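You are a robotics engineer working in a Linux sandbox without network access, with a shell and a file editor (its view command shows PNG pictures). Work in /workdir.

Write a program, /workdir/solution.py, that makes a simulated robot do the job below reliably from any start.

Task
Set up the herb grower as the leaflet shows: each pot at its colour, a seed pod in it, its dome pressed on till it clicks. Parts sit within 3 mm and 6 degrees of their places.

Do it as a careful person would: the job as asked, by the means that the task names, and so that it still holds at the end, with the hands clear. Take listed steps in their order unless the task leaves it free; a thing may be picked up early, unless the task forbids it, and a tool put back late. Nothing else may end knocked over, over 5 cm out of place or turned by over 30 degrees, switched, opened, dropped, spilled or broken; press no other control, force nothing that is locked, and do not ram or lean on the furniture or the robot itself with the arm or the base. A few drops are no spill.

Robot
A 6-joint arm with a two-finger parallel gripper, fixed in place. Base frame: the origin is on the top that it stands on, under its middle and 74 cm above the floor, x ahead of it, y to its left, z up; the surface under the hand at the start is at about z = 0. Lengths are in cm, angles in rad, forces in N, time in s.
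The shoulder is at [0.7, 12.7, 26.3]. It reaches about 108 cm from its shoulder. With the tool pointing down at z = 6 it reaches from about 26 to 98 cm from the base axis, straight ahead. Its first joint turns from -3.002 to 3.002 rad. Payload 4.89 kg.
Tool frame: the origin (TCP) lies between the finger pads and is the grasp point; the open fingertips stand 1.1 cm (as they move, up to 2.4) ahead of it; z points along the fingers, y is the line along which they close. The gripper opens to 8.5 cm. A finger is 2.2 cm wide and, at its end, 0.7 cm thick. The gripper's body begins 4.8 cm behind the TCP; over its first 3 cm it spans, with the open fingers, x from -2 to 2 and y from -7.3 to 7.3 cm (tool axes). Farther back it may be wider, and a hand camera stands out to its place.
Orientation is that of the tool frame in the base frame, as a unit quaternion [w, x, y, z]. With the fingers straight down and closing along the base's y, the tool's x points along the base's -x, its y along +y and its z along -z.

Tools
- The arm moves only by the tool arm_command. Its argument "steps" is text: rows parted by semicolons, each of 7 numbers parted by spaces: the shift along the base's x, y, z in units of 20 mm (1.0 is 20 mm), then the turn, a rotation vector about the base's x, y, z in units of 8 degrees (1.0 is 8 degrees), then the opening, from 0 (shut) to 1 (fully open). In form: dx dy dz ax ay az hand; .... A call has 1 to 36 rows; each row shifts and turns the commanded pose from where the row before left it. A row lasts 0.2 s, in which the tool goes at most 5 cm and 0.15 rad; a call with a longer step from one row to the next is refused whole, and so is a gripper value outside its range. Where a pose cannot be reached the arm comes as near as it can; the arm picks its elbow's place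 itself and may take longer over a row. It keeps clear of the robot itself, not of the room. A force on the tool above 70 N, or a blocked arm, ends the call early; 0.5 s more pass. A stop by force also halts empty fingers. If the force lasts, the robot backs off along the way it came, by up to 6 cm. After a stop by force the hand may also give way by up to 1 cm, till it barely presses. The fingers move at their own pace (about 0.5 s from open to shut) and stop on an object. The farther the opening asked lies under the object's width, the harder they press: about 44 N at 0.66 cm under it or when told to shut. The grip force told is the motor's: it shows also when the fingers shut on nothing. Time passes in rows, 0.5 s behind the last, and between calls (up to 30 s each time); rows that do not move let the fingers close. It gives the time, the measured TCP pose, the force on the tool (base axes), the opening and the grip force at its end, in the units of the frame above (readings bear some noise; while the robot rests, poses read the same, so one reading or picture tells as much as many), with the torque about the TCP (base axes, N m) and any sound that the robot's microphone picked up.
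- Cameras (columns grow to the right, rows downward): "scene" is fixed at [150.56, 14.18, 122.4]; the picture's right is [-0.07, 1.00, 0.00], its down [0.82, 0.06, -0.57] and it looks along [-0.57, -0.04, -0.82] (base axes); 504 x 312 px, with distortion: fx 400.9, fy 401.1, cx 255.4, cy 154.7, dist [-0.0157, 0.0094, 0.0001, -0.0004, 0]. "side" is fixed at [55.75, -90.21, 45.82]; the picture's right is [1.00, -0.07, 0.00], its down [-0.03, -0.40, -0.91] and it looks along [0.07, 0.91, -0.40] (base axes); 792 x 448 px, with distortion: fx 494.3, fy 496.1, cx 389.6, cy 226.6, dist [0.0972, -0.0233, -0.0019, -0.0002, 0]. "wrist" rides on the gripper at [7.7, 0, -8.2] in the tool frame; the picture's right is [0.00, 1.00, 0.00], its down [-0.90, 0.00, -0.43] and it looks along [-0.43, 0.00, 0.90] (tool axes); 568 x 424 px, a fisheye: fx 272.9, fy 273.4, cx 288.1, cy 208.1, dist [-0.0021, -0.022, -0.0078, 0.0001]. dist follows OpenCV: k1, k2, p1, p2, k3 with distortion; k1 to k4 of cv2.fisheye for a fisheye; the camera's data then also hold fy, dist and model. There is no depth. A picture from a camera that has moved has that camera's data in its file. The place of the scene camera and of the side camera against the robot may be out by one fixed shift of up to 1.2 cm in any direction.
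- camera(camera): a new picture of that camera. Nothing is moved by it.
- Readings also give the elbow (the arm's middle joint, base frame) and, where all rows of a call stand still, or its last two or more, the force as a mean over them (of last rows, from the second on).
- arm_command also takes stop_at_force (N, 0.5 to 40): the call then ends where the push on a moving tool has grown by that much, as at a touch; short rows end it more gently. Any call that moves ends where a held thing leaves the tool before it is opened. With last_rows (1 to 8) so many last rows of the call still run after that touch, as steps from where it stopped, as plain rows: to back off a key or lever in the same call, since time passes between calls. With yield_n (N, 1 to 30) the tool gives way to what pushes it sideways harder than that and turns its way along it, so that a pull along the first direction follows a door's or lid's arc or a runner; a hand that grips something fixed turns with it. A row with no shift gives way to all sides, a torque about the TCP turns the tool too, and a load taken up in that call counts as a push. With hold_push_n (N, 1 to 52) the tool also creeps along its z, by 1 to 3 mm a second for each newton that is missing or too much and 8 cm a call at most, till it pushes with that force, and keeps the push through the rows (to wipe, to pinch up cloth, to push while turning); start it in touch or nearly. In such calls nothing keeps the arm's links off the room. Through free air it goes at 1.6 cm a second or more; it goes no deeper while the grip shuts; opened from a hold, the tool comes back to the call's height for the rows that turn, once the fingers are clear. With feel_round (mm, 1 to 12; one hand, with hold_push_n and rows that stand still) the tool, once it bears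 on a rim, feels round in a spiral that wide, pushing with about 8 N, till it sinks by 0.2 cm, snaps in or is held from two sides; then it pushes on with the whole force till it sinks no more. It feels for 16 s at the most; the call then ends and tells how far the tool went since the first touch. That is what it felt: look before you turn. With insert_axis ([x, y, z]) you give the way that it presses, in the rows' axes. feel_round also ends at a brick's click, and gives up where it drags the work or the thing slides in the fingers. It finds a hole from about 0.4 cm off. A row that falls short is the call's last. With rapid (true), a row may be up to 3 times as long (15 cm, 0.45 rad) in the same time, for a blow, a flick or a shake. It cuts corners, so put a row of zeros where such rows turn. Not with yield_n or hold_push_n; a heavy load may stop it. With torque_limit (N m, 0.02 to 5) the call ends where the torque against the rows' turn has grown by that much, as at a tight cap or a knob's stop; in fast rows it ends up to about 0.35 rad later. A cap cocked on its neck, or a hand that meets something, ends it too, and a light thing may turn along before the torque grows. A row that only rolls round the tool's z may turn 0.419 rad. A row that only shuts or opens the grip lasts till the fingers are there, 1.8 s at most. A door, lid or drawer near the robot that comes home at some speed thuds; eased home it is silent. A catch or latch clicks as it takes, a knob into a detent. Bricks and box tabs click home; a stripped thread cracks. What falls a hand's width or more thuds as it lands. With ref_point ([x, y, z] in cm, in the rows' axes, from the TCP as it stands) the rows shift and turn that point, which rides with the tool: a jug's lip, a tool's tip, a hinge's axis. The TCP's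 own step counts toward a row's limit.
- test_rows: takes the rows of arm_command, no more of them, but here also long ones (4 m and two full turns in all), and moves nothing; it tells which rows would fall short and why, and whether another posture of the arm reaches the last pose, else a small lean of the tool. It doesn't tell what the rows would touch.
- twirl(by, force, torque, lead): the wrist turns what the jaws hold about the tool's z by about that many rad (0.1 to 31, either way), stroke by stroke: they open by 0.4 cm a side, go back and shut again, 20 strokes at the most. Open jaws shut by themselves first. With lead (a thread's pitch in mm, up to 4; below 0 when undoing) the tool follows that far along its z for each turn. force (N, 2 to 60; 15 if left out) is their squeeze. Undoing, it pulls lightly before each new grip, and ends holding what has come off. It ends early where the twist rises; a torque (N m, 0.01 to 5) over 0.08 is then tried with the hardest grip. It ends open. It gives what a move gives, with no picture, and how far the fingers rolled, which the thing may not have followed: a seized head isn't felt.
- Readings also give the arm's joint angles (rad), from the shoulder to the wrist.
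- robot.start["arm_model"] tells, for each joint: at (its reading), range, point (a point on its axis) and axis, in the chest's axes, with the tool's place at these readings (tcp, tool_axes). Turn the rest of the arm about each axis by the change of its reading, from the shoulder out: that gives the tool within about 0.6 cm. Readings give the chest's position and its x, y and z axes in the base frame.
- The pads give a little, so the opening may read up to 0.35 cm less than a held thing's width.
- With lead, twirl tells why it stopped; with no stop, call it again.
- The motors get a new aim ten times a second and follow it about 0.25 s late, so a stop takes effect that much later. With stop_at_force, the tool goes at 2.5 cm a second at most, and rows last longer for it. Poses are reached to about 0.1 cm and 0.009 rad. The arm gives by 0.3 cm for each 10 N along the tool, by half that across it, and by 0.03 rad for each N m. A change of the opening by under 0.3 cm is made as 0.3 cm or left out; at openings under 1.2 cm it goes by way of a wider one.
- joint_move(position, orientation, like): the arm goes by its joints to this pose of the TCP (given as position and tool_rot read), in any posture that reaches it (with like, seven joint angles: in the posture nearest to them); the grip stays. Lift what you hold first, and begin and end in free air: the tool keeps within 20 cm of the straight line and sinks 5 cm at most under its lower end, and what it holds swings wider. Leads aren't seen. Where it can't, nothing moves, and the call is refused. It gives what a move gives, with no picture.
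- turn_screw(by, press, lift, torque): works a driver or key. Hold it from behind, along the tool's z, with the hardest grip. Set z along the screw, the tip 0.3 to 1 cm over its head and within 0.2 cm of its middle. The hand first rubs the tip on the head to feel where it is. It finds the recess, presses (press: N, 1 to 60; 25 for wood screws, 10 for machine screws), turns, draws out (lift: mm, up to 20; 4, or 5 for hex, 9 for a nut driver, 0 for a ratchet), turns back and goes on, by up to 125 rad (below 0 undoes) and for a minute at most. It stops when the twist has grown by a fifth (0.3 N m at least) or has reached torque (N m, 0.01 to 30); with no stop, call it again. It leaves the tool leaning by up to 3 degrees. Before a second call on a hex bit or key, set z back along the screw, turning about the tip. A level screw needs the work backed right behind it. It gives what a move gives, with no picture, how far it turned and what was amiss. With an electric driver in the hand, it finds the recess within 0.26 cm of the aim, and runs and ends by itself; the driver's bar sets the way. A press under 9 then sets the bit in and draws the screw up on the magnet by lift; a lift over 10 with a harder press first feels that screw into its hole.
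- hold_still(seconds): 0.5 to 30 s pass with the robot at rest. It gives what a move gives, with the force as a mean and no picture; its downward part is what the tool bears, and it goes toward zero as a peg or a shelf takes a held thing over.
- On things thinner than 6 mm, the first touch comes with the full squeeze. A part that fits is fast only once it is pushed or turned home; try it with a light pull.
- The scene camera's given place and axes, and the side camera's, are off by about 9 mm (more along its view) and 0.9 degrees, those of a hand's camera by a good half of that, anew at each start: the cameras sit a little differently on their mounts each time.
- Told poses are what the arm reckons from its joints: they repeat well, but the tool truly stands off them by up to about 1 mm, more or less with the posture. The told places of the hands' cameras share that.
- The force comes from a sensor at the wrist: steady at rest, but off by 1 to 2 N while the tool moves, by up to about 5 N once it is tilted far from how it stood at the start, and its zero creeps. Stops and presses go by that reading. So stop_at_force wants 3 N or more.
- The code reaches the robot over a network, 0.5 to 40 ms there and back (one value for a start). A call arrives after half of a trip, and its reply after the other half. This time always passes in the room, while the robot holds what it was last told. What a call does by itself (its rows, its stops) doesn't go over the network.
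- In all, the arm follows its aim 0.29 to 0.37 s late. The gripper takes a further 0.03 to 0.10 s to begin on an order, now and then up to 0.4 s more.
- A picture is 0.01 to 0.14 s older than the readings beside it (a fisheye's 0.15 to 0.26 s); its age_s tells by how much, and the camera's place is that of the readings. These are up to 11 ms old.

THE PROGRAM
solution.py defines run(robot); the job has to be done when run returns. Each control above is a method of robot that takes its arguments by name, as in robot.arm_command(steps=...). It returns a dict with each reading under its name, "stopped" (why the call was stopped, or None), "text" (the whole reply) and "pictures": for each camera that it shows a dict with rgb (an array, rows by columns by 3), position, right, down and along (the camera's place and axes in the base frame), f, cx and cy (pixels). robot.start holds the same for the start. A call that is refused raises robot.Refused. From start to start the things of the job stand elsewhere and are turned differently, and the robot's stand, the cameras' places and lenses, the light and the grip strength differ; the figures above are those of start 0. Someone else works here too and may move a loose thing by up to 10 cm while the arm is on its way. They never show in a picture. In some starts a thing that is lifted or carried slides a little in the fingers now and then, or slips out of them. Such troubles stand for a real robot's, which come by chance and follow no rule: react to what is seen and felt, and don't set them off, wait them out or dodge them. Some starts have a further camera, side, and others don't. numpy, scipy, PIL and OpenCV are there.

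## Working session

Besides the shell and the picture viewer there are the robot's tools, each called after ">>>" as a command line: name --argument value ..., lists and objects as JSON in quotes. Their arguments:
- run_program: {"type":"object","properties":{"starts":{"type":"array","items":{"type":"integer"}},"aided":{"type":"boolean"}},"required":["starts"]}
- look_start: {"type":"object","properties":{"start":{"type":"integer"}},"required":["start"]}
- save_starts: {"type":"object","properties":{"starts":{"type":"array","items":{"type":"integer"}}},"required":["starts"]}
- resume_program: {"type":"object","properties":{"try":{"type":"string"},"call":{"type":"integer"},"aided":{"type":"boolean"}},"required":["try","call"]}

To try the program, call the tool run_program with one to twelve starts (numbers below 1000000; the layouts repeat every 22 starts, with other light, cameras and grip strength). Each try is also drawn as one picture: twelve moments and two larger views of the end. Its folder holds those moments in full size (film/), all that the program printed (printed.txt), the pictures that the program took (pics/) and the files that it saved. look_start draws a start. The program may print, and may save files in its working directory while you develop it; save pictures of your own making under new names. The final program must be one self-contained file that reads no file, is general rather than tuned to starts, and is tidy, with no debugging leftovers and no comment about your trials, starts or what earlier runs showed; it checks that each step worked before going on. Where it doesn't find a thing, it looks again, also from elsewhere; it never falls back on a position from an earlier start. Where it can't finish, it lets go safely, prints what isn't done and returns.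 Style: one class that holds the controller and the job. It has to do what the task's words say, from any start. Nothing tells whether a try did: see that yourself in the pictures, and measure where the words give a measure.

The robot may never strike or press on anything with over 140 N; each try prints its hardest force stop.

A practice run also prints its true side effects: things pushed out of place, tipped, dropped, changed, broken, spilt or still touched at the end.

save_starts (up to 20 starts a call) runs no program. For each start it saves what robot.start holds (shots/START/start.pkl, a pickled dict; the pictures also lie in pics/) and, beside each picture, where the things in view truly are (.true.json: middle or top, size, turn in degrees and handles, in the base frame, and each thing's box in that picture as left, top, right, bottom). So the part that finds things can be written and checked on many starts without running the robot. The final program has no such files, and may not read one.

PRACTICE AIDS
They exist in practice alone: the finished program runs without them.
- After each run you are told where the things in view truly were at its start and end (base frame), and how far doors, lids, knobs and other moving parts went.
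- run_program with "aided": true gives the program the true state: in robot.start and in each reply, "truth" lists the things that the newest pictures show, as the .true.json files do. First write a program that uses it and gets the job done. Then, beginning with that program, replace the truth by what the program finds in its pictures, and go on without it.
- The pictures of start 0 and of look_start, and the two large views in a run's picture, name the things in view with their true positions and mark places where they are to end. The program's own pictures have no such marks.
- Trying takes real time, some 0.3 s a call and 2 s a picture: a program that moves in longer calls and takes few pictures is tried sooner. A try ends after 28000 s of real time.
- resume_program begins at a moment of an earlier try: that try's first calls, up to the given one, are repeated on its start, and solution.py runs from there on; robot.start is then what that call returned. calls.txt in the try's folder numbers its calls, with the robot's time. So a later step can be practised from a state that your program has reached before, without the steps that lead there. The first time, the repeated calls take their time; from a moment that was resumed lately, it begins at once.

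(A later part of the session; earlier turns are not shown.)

```bash
cd /workdir && cat src/e_arm.py src/f_seeing.py
```

```text
# ---------------------------------------------------------------- the controller and the job

SURVEY = ((28, 30, 0.2), (28, -15, 0.2), (28, -60, 0.2), (48, -52, 0.25), (48, -24, 0.25), (48, 4, 0.25), (48, 32, 0.25),
          (72, 30, 0.45), (72, 8, 0.45), (72, -14, 0.45))  # the camera's radius, azimuth (degrees) and pitch
SWINGS = (0, -11, 11)
PROBES = [np.zeros(3)] * 3 + [radius * heading(2.4 * k) for k, radius in enumerate(0.06 * np.sqrt(np.arange(1, 15)))]
SLIDES = (0, 0.4, 0.8, 1.3, 1.8, 2.3, 2.8)  # how far a part may have slid down between the fingers
LET_GO = 0.8  # how much wider than a part the fingers open to leave it
TRIES = 8


class Gardener:
    """Sets up the herb grower in the leaflet's order, with the hand camera as its eye."""

    def __init__(self, robot):
        self.robot = robot
        self.opening = FULL_GAP
        self.mount = np.eye(4)
        self.kinds = kit()
        self.stand = obstacle("stand", stand_shape(), pose(), 0.5)
        self.things, self.built, self.overview, self.shunned = [], [], [], []
        self.base = self.table = self.outline = self.held = self.post_axis = None
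        self.clicked = False
        self.read(robot.start)
        self.learn_arm(robot.start)

    # ------------------------------------------------------------ the arm's geometry

    def learn_arm(self, start):
        model = start["arm_model"]
        points, spins = np.array(model["point"]), np.array(model["axis"])
        side = spins[1]
        in_plane = points - np.outer(points @ side, side)
        self.shoulder = points[0] + start["chest position"]
        self.upper_arm = np.linalg.norm(in_plane[3] - in_plane[1])
        self.forearm = np.linalg.norm(in_plane[4] - in_plane[3])
        self.side_step = (points[5] - points[0]) @ side
        self.wrist_step = (points[5] - points[6]) @ spins[5]
        self.hand_length = (model["tcp"] - points[5]) @ spins[6]
        self.limits = np.delete(np.array(model["range"]), 2, 0) + (0.06, -0.06)
        self.limits[2, 0], self.limits[4], self.limits[5] = 0.2, (0.35, np.pi - 0.35), (-3, 3)
        self.camera_in_tool = inverse(self.tool) @ told_pose(start["pictures"]["wrist"])

    def joints(self, frame):
        """The joint angles for a tool pose in the elbow-up posture, or None if it is out of reach."""
        x_axis, z_axis = frame[:3, 0], frame[:3, 2]
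        wrist = frame[:3, 3] - self.hand_length * z_axis - self.shoulder
        spread = np.hypot(wrist[0], wrist[1])
        if spread < self.side_step + 4:
            return None
        pan = bearing(wrist) - np.arcsin(self.side_step / spread)
        out, side = heading(pan), heading(pan + np.pi / 2)
        slope = np.arctan2(-z_axis[2], z_axis @ out)
        link = np.sin(slope) * out + np.cos(slope) * Z
        target = wrist - self.wrist_step * link
        radius, height = target @ out, target[2]
        cosine = (radius ** 2 + height ** 2 - self.upper_arm ** 2 - self.forearm ** 2) / (
            2 * self.upper_arm * self.forearm)
        if abs(cosine) > 1:
            return None
        elbow = np.arccos(cosine)
        lift = np.arctan2(radius, height) - np.arctan2(self.forearm * np.sin(elbow),
                                                       self.upper_arm + self.forearm * cosine)
        angles = np.array([pan, lift, elbow, lift + elbow + np.pi / 2 - slope, np.arccos(np.clip(z_axis @ side, -1, 1)),
                           np.arctan2(frame[:3, 1] @ link, -x_axis @ link)])
        return angles if np.all((angles > self.limits[:, 0]) & (angles < self.limits[:, 1])) else None

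    def forward(self, angles):
        """The tool pose for these joint angles, and balls (centre, radius) that cover the forearm and the wrist."""
        pan, lift, elbow, pitch, swing, roll = angles
        out, side = heading(pan), heading(pan + np.pi / 2)
        slope = lift + elbow + np.pi / 2 - pitch
        upper, lower, link = (np.sin(a) * out + np.cos(a) * Z for a in (lift, lift + elbow, slope))
        z_axis = np.sin(swing) * np.cross(side, link) + np.cos(swing) * side
        x_axis = -np.cos(roll) * link - np.sin(roll) * np.cross(z_axis, link)
        end = self.shoulder + self.upper_arm * upper + self.forearm * lower
        bend = end + self.side_step * side
        tcp = bend + self.wrist_step * link + self.hand_length * z_axis
        centres = [end - 20 * lower, end - 10 * lower, end, (end + bend) / 2, bend, bend + self.wrist_step * link / 2]
        return (pose(tcp, np.column_stack([x_axis, np.cross(z_axis, x_axis), z_axis])),
                np.column_stack([centres, np.full(len(centres), 5.5)]))

    def clearance(self, frames, balls, but=(), floor=MAT_TOP):
        """How near the hand (these balls) and the arm come to anything at these tool poses; -inf if out of reach.
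        The fingers may come as low as floor."""
        postures = [self.joints(frame) for frame in frames]
        if any(angles is None for angles in postures):
            return -np.inf
        hand = np.vstack([np.column_stack([apply(frame, balls[:, :3]), balls[:, 3]]) for frame in frames])
        whole = np.vstack([hand] + [self.forward(angles)[1] for angles in postures])
        least = min(5.0, np.min(whole[:, 2] - whole[:, 3] - np.where(whole[:, 3] < 1.2, floor, MAT_TOP)))
        for other in [self.stand] + without(self.things, but):
            near = hand if other is self.stand else whole
            near = near[np.linalg.norm(near[:, :3] - other.pose[:3, 3], axis=1) - near[:, 3] < other.shape.reach + 5]
            if len(near):
                gaps = other.shape.field(apply(inverse(other.pose), near[:, :3])) - near[:, 3]
                least = min(least, gaps.min() - other.kind.margin)
        return least

    def strain(self, frame):
        """How awkward a tool pose is for the arm."""
        angles = self.joints(frame)
        return (angle_between(frame[:3, 2], -Z) + 0.08 * angles[5] ** 2 + 4 * max(0, 0.6 - angles[2])
                + 3 * max(0, angles[2] - 2.55) + 2 * max(0, abs(angles[4] - np.pi / 2) - 0.8))

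    def carried(self):
        """Balls that cover the hand and what it holds, with room for that to slide."""
        balls = hand_balls(max(self.gap, self.opening))
        if self.held:
            skin = apply(self.held.in_hand, self.held.shape.skin)
            balls = np.vstack([balls, np.column_stack([skin, np.full(len(skin), 1.5)])])
        return balls

    # ------------------------------------------------------------ moving

    def read(self, reply):
        w, x, y, z = reply["tool_rot"]
        self.tool = pose(reply["position"], Rotation.from_quat([x, y, z, w]).as_matrix())
        self.gap, self.squeeze = reply["finger_gap"], reply["gripper_force"]
        sounds = " ".join(words for words in reply.get("text", "").splitlines() if words.startswith("heard"))
        self.clicked = self.clicked or "snap" in sounds or "click" in sounds

    def rows(self, path, pace):
        """Rows that lead from where the tool stands through these poses; pace is the longest step on each leg."""
        rows, last = [], self.tool
        for frame, step in zip(path, np.broadcast_to(pace, len(path))):
            shift, spin = frame[:3, 3] - last[:3, 3], turn_vector(frame[:3, :3] @ last[:3, :3].T)
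            count = int(max(np.linalg.norm(shift) / step, np.linalg.norm(spin) / (0.035 * step)) + 0.999) or 1
            numbers = [*(shift / 2 / count), *(np.degrees(spin) / 8 / count), self.opening / FULL_GAP]
            rows += [" ".join(f"{number:.5f}" for number in numbers)] * count
            last = frame
        return rows

    def follow(self, path, pace=4.0, **options):
        """Pass through these poses. Returns why the move was stopped, or None."""
        rows = self.rows(path, pace)
        for first in range(0, len(rows), 36):
            reply = self.robot.arm_command(steps=";".join(rows[first:first + 36]), **options)
            self.read(reply)
            if reply["stopped"]:
                return reply["stopped"]
        return None

    def hover(self, goal):
        """Come down on a pose nearby. The arm ignores tiny steps, so each correction ends in a short stroke."""
        for _ in range(3):
            if self.follow([shifted(goal, 0.5 * Z), goal], (1.0, 0.17)):
                return
            if np.linalg.norm((self.tool - goal)[:2, 3]) < 0.03 and distance(self.tool, goal)[1] < 0.005:
                return

    def set_fingers(self, opening):
        self.opening = float(np.clip(opening, 0, FULL_GAP))
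        self.follow([self.tool] * 2)

    def sweep(self, start, end):
        """Tool poses on the way from one pose to another when all joints turn evenly."""
        first, last = self.joints(start), self.joints(end)
        if first is None or last is None:
            return [end]
        fine = [self.forward(first + part * (last - first))[0] for part in np.linspace(0, 1, 7)]
        length = max(np.max(np.array(distance(a, b)) / (3.9, 0.135)) for a, b in zip(fine, fine[1:]))
        parts = np.linspace(0, 1, int(6 * length) + 2)[1:-1]
        return [self.forward(first + part * (last - first))[0] for part in parts] + [end]

    def raised(self, frame, balls, height):
        """This pose, lifted till nothing of the hand is lower than height, and drawn in where that is out of reach."""
        bottom = np.min(apply(frame, balls[:, :3])[:, 2] - balls[:, 3])
        lifted = shifted(frame, Z * max(0, height - bottom))
        inwards = unit((self.shoulder - frame[:3, 3]) * (1, 1, 0))
        for step in (0, 2, 4, 6, 9, 12, 16, -3, -6, -10):
            if self.joints(shifted(lifted, step * inwards)) is not None:
                return shifted(lifted, step * inwards)
        return lifted

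    def route(self, goal):
        """The lowest way up, across and down to the goal that keeps clear of everything, or None."""
        balls, but = self.carried(), [self.held]
        ends = [self.clearance([end], balls, but) for end in (self.tool, goal)]
        if ends[1] == -np.inf:
            return None
        shift, spin = distance(self.tool, goal)
        if shift < 5 and spin < 0.3 and self.clearance(self.sweep(self.tool, goal), balls, but) > min(*ends, 2) - 0.3:
            return [goal]
        ways = []
        for height in range(12, 42, 3):
            top, over = self.raised(self.tool, balls, height), self.raised(goal, balls, height)
            legs = [self.sweep(self.tool, top), self.sweep(top, over), self.sweep(over, goal)]
            needs = (min(ends[0], 2) - 0.3, 2, min(ends[1], 2) - 0.3)
            lack = max(need - self.clearance(leg, balls, but) for leg, need in zip(legs, needs))
            ways.append((lack, [frame for leg in legs for frame in leg]))
            if lack <= 0:
                break
        lack, way = min(ways, key=lambda entry: entry[0])
        if lack > 1.2:
            return None
        return self.lowered(way, balls) if self.held else way

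    def lowered(self, way, balls):
        """The same way as low as the things below it allow, so that a part that slips has not far to fall."""
        loose = [part for part in without(self.things, self.built + [self.held]) if part.kind.grips]
        level = max([3] + [apply(part.pose, part.shape.skin)[:, 2].max() for part in loose])
        frames, heights = [self.tool] + way, []
        for frame in frames:
            spare, sink = np.min(apply(frame, balls[:, :3])[:, 2] - balls[:, 3]) - level, 0
            while sink + 1 <= spare and self.clearance([shifted(frame, -(sink + 1) * Z)], balls, [self.held]) > 2:
                sink += 1
            heights.append(frame[2, 3] - sink)
        heights[0], heights[-1] = self.tool[2, 3], way[-1][2, 3]
        progress = np.cumsum([0] + [np.linalg.norm((a - b)[:2, 3]) for a, b in zip(frames, way)])
        slopes = np.max(np.array(heights) - np.abs(progress[:, None] - progress), 1)
        frames = [shifted(frame, min(0, height - frame[2, 3]) * Z) for frame, height in zip(frames, slopes)]
        return [frame for last, frame in zip(frames, frames[1:-1]) if max(distance(last, frame)) > 0.02] + way[-1:]

    def travel(self, goal):
        """Go to a pose through free air, and tell whether the tool got there."""
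        way = self.route(goal)
        return way is not None and not self.follow(way, 2.5 if self.held else 4.0) and distance(self.tool, goal)[0] < 1

    # ------------------------------------------------------------ looking

    def camera_pose(self, target, direction, pitch, reach):
        """The tool pose that shows the target from this far, looking along direction and pitch away from plumb."""
        along = np.sin(pitch) * heading(direction) - np.cos(pitch) * Z
        eye = pose(target - reach * along, axes(along, heading(direction + np.pi / 2)))
        return eye @ inverse(self.camera_in_tool @ self.mount)

    def picture(self):
        self.read(self.robot.hold_still(seconds=0.5))
        return make_view(self.robot.camera(camera="wrist")["pictures"]["wrist"], self.tool, self.gap, self.mount)

    def survey(self, swing=0):
        """Pictures of the whole table from high above everything on it; swing (degrees) shifts them all."""
        if not self.held:
            self.opening = FULL_GAP
        self.follow([self.raised(self.tool, self.carried(), 35)])
        views = []
        for radius, azimuth, pitch in SURVEY:
            direction = np.radians(azimuth + swing)
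            eye = self.shoulder * (1, 1, 0) + radius * heading(direction) + 44 * Z
            self.follow(self.sweep(self.tool, self.raised(self.camera_pose(eye, direction, pitch, 0), self.carried(), 28)))
            views.append(self.picture())
        return views

    def look_at(self, point, turns, pitch, reach, count=1):
        """Pictures of a point from the first of these directions (from the radial one) that the arm can take."""
        views = []
        for spin in turns:
            for lean in (pitch, pitch + 0.25, pitch + 0.5):
                goal = self.camera_pose(point, bearing(point - self.shoulder) + spin, lean, reach)
                if len(views) < count and self.clearance([goal], self.carried(), [self.held]) > 2 and self.travel(goal):
                    views.append(self.picture())
                    break
        return views

    def known(self, name):
        return [part for part in self.things if part.kind.name == name]

    def add(self, name, views, region=WORKSPACE):
        """Look in the views for the things of a kind that are missing, and tell whether all are known now."""
        item = self.kinds[name]
        missing = item.count - len(self.known(name))
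        for match in find(item, views, self.table, region, self.things, missing)[:missing] if missing else ():
            if match.score > 0.33:
                self.things.append(match)
                if name == "post":
                    self.choose_foot(match)
        return len(self.known(name)) == item.count

    def choose_foot(self, post):
        """Of the post's two ends, the one that first lay nearer to the arm is its foot."""
        if self.post_axis is None:
            self.post_axis = centre_of(post.shape, post.pose) - self.shoulder
        if post.pose[:3, 2] @ self.post_axis < 0:
            post.pose = post.pose @ pose(POST_LENGTH * Z, turn(X * np.pi))

    def learn_camera(self):
        """Find the base and the deck, and learn from them how the hand camera truly sits."""
        for swing in SWINGS:
            self.things, views = [], self.survey(swing)
            self.table = table_tint(views)
            if self.add("base", views) and self.add("deck", views):
                self.add("leaflet", views)
                self.base = self.things[0]
                middle = apply(self.base.pose, 7 * Z)
                for turns, pitch in (((1.7, 1.3, 2.1), 0.55), ((0, 0.4, -0.4), 0.15), ((-1.7, -1.3, -2.1), 0.55)):
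                    views += self.look_at(middle, turns, pitch, 32)
                self.things, self.built = self.things[:2], [self.base]
                self.mount = calibrate(views, self.things, self.mount)
                return views
        raise RuntimeError("the base and the deck were not found")

    def take_stock(self):
        """Find everything on the table."""
        views = self.overview = self.learn_camera()
        self.add("leaflet", views)
        self.things += heaps(views, self.table, self.things)
        if not all([self.add(name, views) for name in self.kinds]):
            views = self.survey(SWINGS[1])
            for name in self.kinds:
                self.add(name, views)
        feet = np.vstack([apply(part.pose, part.shape.skin) for part in self.things])
        self.outline = cv2.convexHull(np.float32(feet[feet[:, 2] < 3, :2]))[:, 0]

    def read_labels(self):
        """The kind of pot that the label at each of the deck's holes asks for."""
        deck, = self.known("deck")
        pots = [item for item in self.kinds.values() if item.name.endswith(" pot")]
        white = self.kinds["post"].tint
        labels = [label_tint(self.overview, deck, x) - self.table for x, _ in DECK_HOLES]
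        kinship = np.array([[unit((label - white)[:2]) @ unit((item.tint - white)[:2]) for item in pots] for label in labels])
        return [pots[k].name for k in linear_sum_assignment(kinship, maximize=True)[1]]

    def search(self, name, near=None):
        """Look for a missing thing round the point where it was last, then all over the table."""
        if near is not None:
            views = self.look_at(near * (1, 1, 0), (0, 0.8, -0.8, 0.4, -0.4), 0.3, 38, count=3)
            if views and self.add(name, views, [(middle - 30, middle + 30) for middle in near[:2]]):
                return
        for swing in SWINGS:
            if self.add(name, self.survey(swing)):
                return

    def lose(self, part):
        """Forget where a part was, and look for it."""
        self.things = without(self.things, [part])
        if part.kind.name == "post":
            self.post_axis = part.pose[:3, 2]
        self.search(part.kind.name, centre_of(part.shape, part.pose))

    def track(self, part, views):
        """Measure a loose part again where it was last seen, and tell whether the newest view shows it there."""
        lean, others = 0.05 if part.shape.round else 0.008, without(self.things, [part])
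        guesses = rest_guesses(part, views[-1].eye[:3, 3])
        match = best_fit(part.shape, guesses, views, (0.3, 0.3, 0.04, lean, lean, 0.05), others=others)
        if agreement(part.shape, match.pose, views[-1:], others) < 0.3:
            return False
        part.pose = match.pose
        return True

    def move_built(self, base_pose):
        level = pose(base_pose[:3, 3] * (1, 1, 0), axes(Z, base_pose[:3, 0]))
        change = level @ inverse(self.base.pose)
        for part in self.built:
            part.pose = change @ part.pose

    def track_base(self, view):
        """Measure the base again, with all that is built on it, and tell whether it is still there."""
        match = fit(self.base.shape, self.base.pose, [view], (0.3, 0.3, 0.01, 0.0005, 0.0005, 0.02), (3.1, 2, 1.3, 0.9),
                    without(self.things, [self.base]))
        self.note("base", match)
        if match.score > 0.3:
            self.move_built(match.pose)
        return match.score > 0.3

    def find_base(self):
        """Look for the base after it has been moved."""
        middle = apply(self.base.pose, 7 * Z)
        views = self.look_at(middle, (0, 0.8, -0.8, 0.4, -0.4), 0.3, 42, count=3)
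        region = [(centre - 32, centre + 32) for centre in middle[:2]]
        matches = find(self.base.kind, views, self.table, region, without(self.things, self.built)) if views else []
        if matches and matches[0].score > 0.2:
            self.move_built(matches[0].pose)

    def track_held(self, view, slides):
        """Measure how the held part sits between the fingers; it may have slid or swung in them."""
        part = self.held
        part.pose = self.tool @ part.in_hand
        pads = apply(self.tool, grid([-1, 0, 1], [0], fingertip(self.gap) - np.arange(3)))
        pivot, across, upward = pads[4], self.tool[:3, 1], self.tool[:3, :3] @ part.upward
        guesses = [(shifted(swung(part.pose, pivot, swing * across), -slide * Z), 0.12 * bool(slide) + 0.18 * bool(swing))
                   for slide in slides for swing in (0, -0.1, 0.1, -0.25, 0.25)]
        guesses[1:] = [guess for guess in guesses[1:] if part.shape.field(apply(inverse(guess[0]), pads)).min() < 0]
        stiffness = block_diag(np.eye(3) / 0.15 ** 2 + np.outer(upward, upward) / 0.04 ** 2 + np.outer(across, across) / 0.08 ** 2,
                               np.eye(3) / 0.01 ** 2 - np.outer(across, across) * (1 / 0.01 ** 2 - 1 / 0.03 ** 2))
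        lever = np.eye(6)
        lever[:3, 3:] = np.cross(pivot - part.pose[:3, 3], np.eye(3))
        match = best_fit(part.shape, guesses, [view], lever.T @ stiffness @ lever, (2.5, 1.8, 1.3, 0.9),
                         without(self.things, [part]))
        self.note("held", match, part.pose)
        if match.score > 0.33:
            part.pose, part.in_hand = match.pose, inverse(self.tool) @ match.pose

    def track_seat(self, view, step):
        """The pose of a step's seat, from the edges of its support round the seat's rim; None if it is gone."""
        base_seen, support = self.track_base(view), step.support
        shape = excerpt(support.shape, step.rim, step.extent)
        match = fit(shape, support.pose, [view], (0.07, 0.07, 0.005, 0.0005, 0.0005, 0.002), (1.5, 1, 0.8),
                    without(self.things, [support]))
        self.note("seat", match)
        if base_seen or match.score > 0.45:
            return (match.pose if match.score > 0.3 else support.pose) @ step.place
        return None
```

```bash
cd /workdir && cat src/g_job.py; tail -8 solution.py; cat dg.sh lg.sh
```

```text
    # ------------------------------------------------------------ choosing how to hold a part

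    def ways(self, part, frame, tool_on_part, openings, rolls=(0,)):
        """Each tool pose that holds a part at this pose and can come and go freely, with its cost."""
        if part.shape.round and abs(frame[2, 2]) < 0.9:
            frame = pose(frame[:3, 3], axes(frame[:3, 2], Z))
        floor = np.clip(lowest(part.shape, frame), 0, MAT_TOP)
        ways = []
        for twin in part.kind.twins:
            for roll in rolls:
                tool = frame @ twin @ pose(rotation=turn(Z * roll)) @ tool_on_part
                if tool[2, 2] > -0.25 or abs(tool[2, 1]) > 0.35 + abs(roll):
                    continue
                path = [tool, backed(tool, 2), backed(tool, 7), shifted(tool, 3 * Z)]
                room = self.clearance(path, hand_balls(max(openings)), [part], floor)
                if room > 0.03:
                    room = min(room, self.clearance([tool], hand_balls(min(openings)), [part], floor))
                if room > 0.03:
                    failures = sum(np.all(np.array(distance(tool, other)) < (2, 0.4)) for other in self.shunned)
                    cost = self.strain(tool) + 3 * abs(roll) + 2 * abs(tool[2, 1]) - min(room, 1.2) + 2 * failures
                    ways.append(Record(cost=cost, tool=tool, frame=frame @ twin, twin=twin))
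        return ways

    def ways_to_put(self, part, hold, tool_on_part, targets):
        """Each way to bring a part that is held so to any of the targets, the cheapest first."""
        found = []
        for place in targets:
            frame = shifted(place.pose, hold.drop * Z * (place.rim is not None))
            for way in self.ways(part, frame, tool_on_part, (hold.width, hold.width + LET_GO)):
                way.cost, way.target = way.cost + place.cost, place
                if place.rim is not None:
                    eye = shifted(way.tool, part.kind.depth * Z) @ self.camera_in_tool
                    way.cost += sum(hidden_by(other.shape, other.pose, place.rim[None] + 0.2 * Z, eye[:3, 3], 0)[0]
                                    for other in without(self.built, [part]))
                found.append(way)
        return sorted(found, key=lambda way: way.cost)

    def plan(self, part, frame, grips, targets):
        """The best way to take a part at this pose so that it can be brought to one of the targets, or None."""
        best = None
        for hold in grips:
            takes = self.ways(part, frame, hold.pose, (hold.width, hold.opening), hold.rolls)
            puts = takes and self.ways_to_put(part, hold, hold.pose, targets)
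            if puts:
                take = min(takes, key=lambda way: way.cost)
                cost = hold.cost + take.cost + puts[0].cost
                if best is None or cost < best.cost:
                    best = Record(cost=cost, part=part, hold=hold, tool=take.tool)
        return best

    @staticmethod
    def seat_target(step):
        return target(step.support.pose @ step.place, rim=apply(step.support.pose, step.rim))

    def stopovers(self, part, step):
        """Poses on bare table in which a part can be laid down, and what it costs to fit it from there."""
        points, room = bare_spots(self.overview, self.table, self.outline, without(self.things, [part]))
        cells = np.argwhere(room > 2.5)[::7]
        remoteness = np.abs(np.linalg.norm((points[tuple(cells.T)] - self.shoulder)[:, :2], axis=1) - 65)
        targets = []
        for rest in part.kind.rests if len(cells) else ():
            for yaw in np.arange(8 if rest.period else 1) * np.pi / 4:
                frame = pose(rotation=turn(Z * yaw)) @ rest.pose
                frame = shifted(frame, -centre_of(part.kind.shape, frame) * (1, 1, 0))
                covered = cells[:, None] + np.round(apply(frame, part.kind.shape.skin)[:, :2] / CELL).astype(int)
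                least = room[tuple(np.clip(covered, 0, np.array(room.shape) - 1).T)].min(0)
                merit = np.minimum(least, 3) - remoteness / 20
                best = merit.argmax()
                frame = shifted(frame, points[tuple(cells[best])])
                onward = least[best] > 0.7 and self.plan(part, frame, part.kind.grips, [self.seat_target(step)])
                if onward:
                    targets.append(target(frame, onward.cost - merit[best]))
        if part.kind.name == "dome" and part.pose[2, 2] < 0:
            targets += [tipped for upright in targets for tipped in tipped_targets(upright)]
        return targets

    # ------------------------------------------------------------ taking a part and letting it go

    def holding(self):
        """Whether the part taken is still between the fingers."""
        return self.squeeze > 3 and self.gap < self.held.hold.width + 0.8

    def take(self, plan):
        """Take a part as planned, and tell whether it came along."""
        part, hold, tool = plan.part, plan.hold, plan.tool
        self.opening = hold.opening
        if not self.travel(backed(plan.tool, 7)):
            self.shunned.append(plan.tool)
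            return False
        views = []
        for back, pace in ((3, 0.5), (0, 0.3)):
            views.append(self.picture())
            if not self.track(part, views):
                self.follow([backed(plan.tool, 7)], 1.5)
                self.lose(part)
                return False
            ways = self.ways(part, part.pose, hold.pose, (hold.width, hold.opening), hold.rolls)
            ways = [way.tool for way in ways if np.all(np.array(distance(way.tool, tool)) < (1.5, 0.35))]
            if not ways:
                return False
            tool = min(ways, key=lambda way: distance(way, tool)[1])
            stopped = self.follow([backed(tool, back + 2.5), backed(tool, back)], (0.5, pace), stop_at_force=5)
            if distance(self.tool, backed(tool, back))[0] > 0.5:
                self.shunned.append(plan.tool)
                self.follow([backed(tool, 7)], 1.5)
                return False
        if stopped:
            self.follow([shifted(self.tool, 0.25 * Z)])
        part.in_hand = part.as_taken = self.centred_in_hand(hold, inverse(self.tool) @ tool)
        part.origin, part.upward = part.pose, self.tool[2, :3]
        self.set_fingers(hold.shut)
        self.held, part.shape, part.hold = part, part.kind.shape, hold
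        if self.holding():
            self.follow([shifted(self.tool, max(3, part.kind.depth + 0.5) * Z)], 0.8)
        else:
            self.shunned.append(plan.tool)
        return self.holding()

    @staticmethod
    def centred_in_hand(hold, miss):
        """How a part sits in the hand that misses its grip by this much; the closing fingers centre it."""
        return pose(miss[:3, 3] * (1, 0, 1)) @ inverse(hold.pose)

    def let_go(self):
        """Open the fingers a little and draw them back from the part."""
        part, self.held = self.held, None
        part.pose = self.tool @ part.in_hand
        self.set_fingers(max(part.hold.width, self.gap) + LET_GO)
        self.follow([backed(self.tool, 6)], 1.5)

    def lay_down(self, targets):
        """Set the held part down on the table at the best of these poses, and look how it lies."""
        part = self.held
        for way in self.ways_to_put(part, part.hold, inverse(part.in_hand), targets)[:4]:
            above, *approach = [shifted(way.tool, offset) for offset in way.target.approach]
            if self.holding() and self.travel(above):
                self.follow(approach, (0.3, 0.12), stop_at_force=way.target.force)
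                self.let_go()
                self.lose(part)
                return

    # ------------------------------------------------------------ fitting a part

    def insert(self, step):
        """Bring the held part into its seat, and tell whether it went in. If not, it is lifted well clear."""
        part = self.held
        ways = self.ways_to_put(part, part.hold, inverse(part.in_hand), [self.seat_target(step)])
        if not ways:
            return False
        above = shifted(ways[0].tool, (part.kind.depth - part.hold.drop + 5) * Z)
        if not self.travel(above):
            self.shunned.append(ways[0].tool)
            return False
        if self.lower_in(step, ways[0].twin):
            return True
        self.follow([shifted(self.tool, max(0, above[2, 3] - self.tool[2, 3]) * Z)], 1.0)
        return False

    def lower_in(self, step, twin):
        """Lower the held part from above its seat. Where it meets the rim, the hand has felt how high the part
        hangs; it looks again and tries a little aside."""
        part, depth, drop = self.held, self.held.kind.depth, self.held.hold.drop
        aside, slides, stuck = np.zeros(3), SLIDES, False

        def goal(height):
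            return shifted(seat @ twin @ inverse(part.in_hand), aside + height * Z)

        def look():
            view = self.picture()
            if not self.holding():
                return None
            self.track_held(view, slides)
            return self.track_seat(view, step)

        seat = look()
        if seat is None:
            return False
        self.follow([goal(depth + 3.5), goal(depth + 0.8)], 0.45, stop_at_force=4)
        for aside in PROBES:
            seat = look()
            if seat is None:
                return False
            self.hover(goal(depth + 0.6))
            self.clicked = False
            stopped = self.follow([goal(max(depth - 0.8, -0.5))], 0.12, stop_at_force=4)
            if not stopped or self.tool[2, 3] < goal(depth - 0.45)[2, 3]:
                path = [goal(drop)] if drop else [goal(min(0.4, depth - 0.8)), goal(-0.6)]
                self.follow(path, (0.25, 0.12)[:len(path)], stop_at_force=10)
            height = self.tool[2, 3] - goal(0)[2, 3]
            past_rim = (self.tool @ part.as_taken)[2, 3] - seat[2, 3] < depth - 0.6
            self.note("height", height, aside)
            if not self.holding():
                return False
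            if height < drop + max(0.4, (depth - drop) / 3) or (past_rim and stuck):
                return True
            if not past_rim:
                frame = self.tool @ (part.in_hand if height > depth - 0.45 else part.as_taken)
                part.in_hand = inverse(self.tool) @ shifted(frame, (seat[2, 3] + depth - frame[2, 3]) * Z)
                slides = (0,)
            stuck = past_rim
            self.follow([shifted(self.tool, (goal(depth + 0.6)[2, 3] - self.tool[2, 3]) * Z)], 0.5)
        return False

    def seated(self, part, step):
        """Look whether a part that was let go sits in its seat, from elsewhere too if that is in doubt."""
        seat, others = step.support.pose @ step.place, without(self.things, [part])
        play = 0.8 if part.kind.name == "lamp" else 0.4  # the lamp's weight leans the post in its socket
        views = [self.picture()]
        for more in (part.kind.name == "post", True):
            if more:
                views += self.look_at(centre_of(part.shape, seat), (0.9, -0.9, 0, 1.6, -1.6), 0.6, 26, count=2)
            match = best_fit(part.shape, [(shifted(seat, rise * Z), 0.12 * bool(rise)) for rise in (0, 0.6, 1.2)], views,
                             (0.15, 0.15, 0.05, 0.03, 0.03, 0.02), (3.1, 2, 1.3, 0.9), others)
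            self.note("seated", match, seat)
            part.pose = match.pose
            if match.score > 0.3 and abs(match.pose[2, 3] - seat[2, 3]) < 0.4 and distance(match.pose, seat)[0] < play and angle_between(match.pose[:3, 2], Z) < 0.1:
                part.pose = fit(part.shape, seat, views, (0.07, 0.07, 0.005, *[0.01 if part.kind.name == "post" else 0.001] * 2, 0.01),
                                (2, 1.3, 0.9), others).pose
                return True
        if match.score <= 0.3:
            self.lose(part)
        return False

    def press(self, dome):
        """Press on a dome with the closed fingertips, harder and harder, and tell whether it clicked."""
        top = apply(dome.pose, DOME_HEIGHT * Z) + (fingertip(0) + 0.7) * Z
        tools = [pose(top, axes(-Z, heading(angle))) for angle in np.arange(12) * np.pi / 6]
        tools = [tool for tool in tools if self.clearance([tool], hand_balls(0), [dome]) > 0.5]
        self.opening = 0.0
        if not tools or not self.travel(shifted(min(tools, key=lambda tool: distance(tool, self.tool)[1] + self.strain(tool)), 3 * Z)):
            return False
        self.hover(pose(top, self.tool[:3, :3]))
        if not self.follow([shifted(self.tool, -1.6 * Z)], 0.15, stop_at_force=8) and not self.clicked:
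            self.follow([shifted(self.tool, 5 * Z)], 1.5)
            self.lose(dome)
            return False
        for force in (20, 30, 40):
            if not self.clicked:
                self.follow([shifted(self.tool, -2 * Z)], 0.15, stop_at_force=force)
        if not self.clicked:
            self.follow([self.tool] * 10, hold_push_n=52)
        self.follow([shifted(self.tool, 4 * Z)], 1.5)
        return self.clicked

    def fetch(self, step):
        """Get a part for this step into the hand, laying it down elsewhere first where that is needed to fit it."""
        loose = without(self.known(step.name), self.built)
        if not loose:
            self.search(step.name)
            if not without(self.known(step.name), self.built):
                raise RuntimeError(f"no {step.name} was found")
            return False
        plans = [self.plan(part, part.pose, part.kind.grips, [self.seat_target(step)]) for part in loose]
        if any(plans):
            return self.take(min(filter(None, plans), key=lambda plan: plan.cost))
        for part in loose:
            targets = self.stopovers(part, step)
            plan = self.plan(part, part.pose, part.kind.grips + part.kind.moving_grips, targets)
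            if plan:
                if self.take(plan):
                    self.lay_down(targets)
                return False
        self.lose(loose[0])
        return False

    def free_hand(self, step):
        """Lay down what the hand still holds; look for what it has lost."""
        part = self.held
        if part and self.holding():
            self.follow([self.raised(self.tool, self.carried(), 14)], 1.5)
            self.lay_down(self.stopovers(part, step) + [target(part.origin, 9.0)])
        if self.held and not self.holding():
            self.let_go()
            self.lose(part)

    def install(self, name, support, place):
        """Fit a part of this kind at a place on its support, and return it."""
        item = self.kinds[name]
        rim = np.array(place) + (LAMP_CAP + (item.depth,) if name == "lamp" else item.depth * Z)
        step = Record(name=name, support=support, place=pose(place), rim=rim, extent=20 if name == "deck" else 8)
        for _ in range(TRIES):
            if self.held or self.fetch(step):
                part = self.held
                fitted = self.insert(step)
                if not fitted and self.holding():
                    self.find_base()
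                    fitted = self.insert(step)
                if fitted:
                    self.let_go()
                    if self.seated(part, step) and (name != "dome" or self.clicked or self.press(part)):
                        self.built.append(part)
                        return part
            self.free_hand(step)
        raise RuntimeError(f"the {name} could not be fitted")

    # ------------------------------------------------------------ the job

    def work(self):
        self.take_stock()
        colours = self.read_labels()
        deck = self.install("deck", self.base, (0, -1.5, 6.2))
        self.install("gauge", deck, (*GAUGE_HOLE, 0.8 - 4.95))
        pots = [self.install(name, deck, (*hole, 0.8 - 3.58)) for name, hole in zip(colours, DECK_HOLES)]
        for pot in pots:
            self.install("pod", pot, (0, 0, 0.38))
        for pot in pots:
            self.install("dome", pot, (0, 0, 3.9))
        post = self.install("post", self.base, (*SOCKET, 7 - SOCKET_DEPTH))
        self.install("lamp", post, (-LAMP_CAP[0], -LAMP_CAP[1], POST_LENGTH - CAP_DEPTH))
        self.follow([self.raised(self.tool, self.carried(), 36)])

    def note(self, *words):
        pass


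def run(robot):
    Gardener(robot).work()
    _init2(self, robot)
Gardener.__init__ = _init
_DROP = dict(deck=1, gauge=2, pot=1, pod=1, dome=1, post=2, lamp=2); SWINGS = (0, -11); TRIES = 7; _state['limit'] = 1500
_search = Gardener.search
def _s(self, *a):
    global SWINGS
    SWINGS = (0,); _search(self, *a)
Gardener.search = _s
#!/bin/bash
# dg.sh run... : one-line digest per run
for r in "$@"; do echo "== $r $(tail -1 runs/$r/log.txt | cut -c1-14)"; awk '
/>> install/{n=$5; printf " | %s:", substr(n,1,4)}
/note height/{printf " h%s", $5}
/>> lose/{printf " LOSE"} />> lay_down/{printf " LAY"} />> find_base/{printf " FB"} />> press/{printf " P"} />> search/{printf " S"}
/take -> False/{printf " take!"} /note base fit0.[012]/{printf " base!"} /seated .*-> False/{printf " seat!"} /travel.*-> False/{printf " trav!"}
/heard/{match($0,/heard: [a-z, ]*/); printf " (%s)", substr($0,RSTART+7,RLENGTH-7)}
/stopped/&&!/changed by as much/{printf " STOP@%s",$2}
/Error/{printf " %s",$0}
END{print ""}' runs/$r/log.txt; done
#!/bin/bash
# lg.sh run from-regex count [nth] [width]: compact log
sed -E "s/\|?joints allow a turn[^]]*\]\|?//; s/mean force: [^]]*\]//; s/the force on the tool changed by as much as was asked.*/FORCE/; s/'stop_at_force'/saf/; s/^ *[0-9.]+ //; s/stops so far[^|]*\|?//; s/  +/ /g" runs/$1/log.txt | grep -v "travel.*True\|track_base.*True\|install ->\|take -> True\|insert -> True\|let_go\|>> insert" | awk -v p="$2" -v s="${4:-1}" '$0~p{k++} k>=s' | head -${3:-40} | cut -c1-${5:-170}
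```

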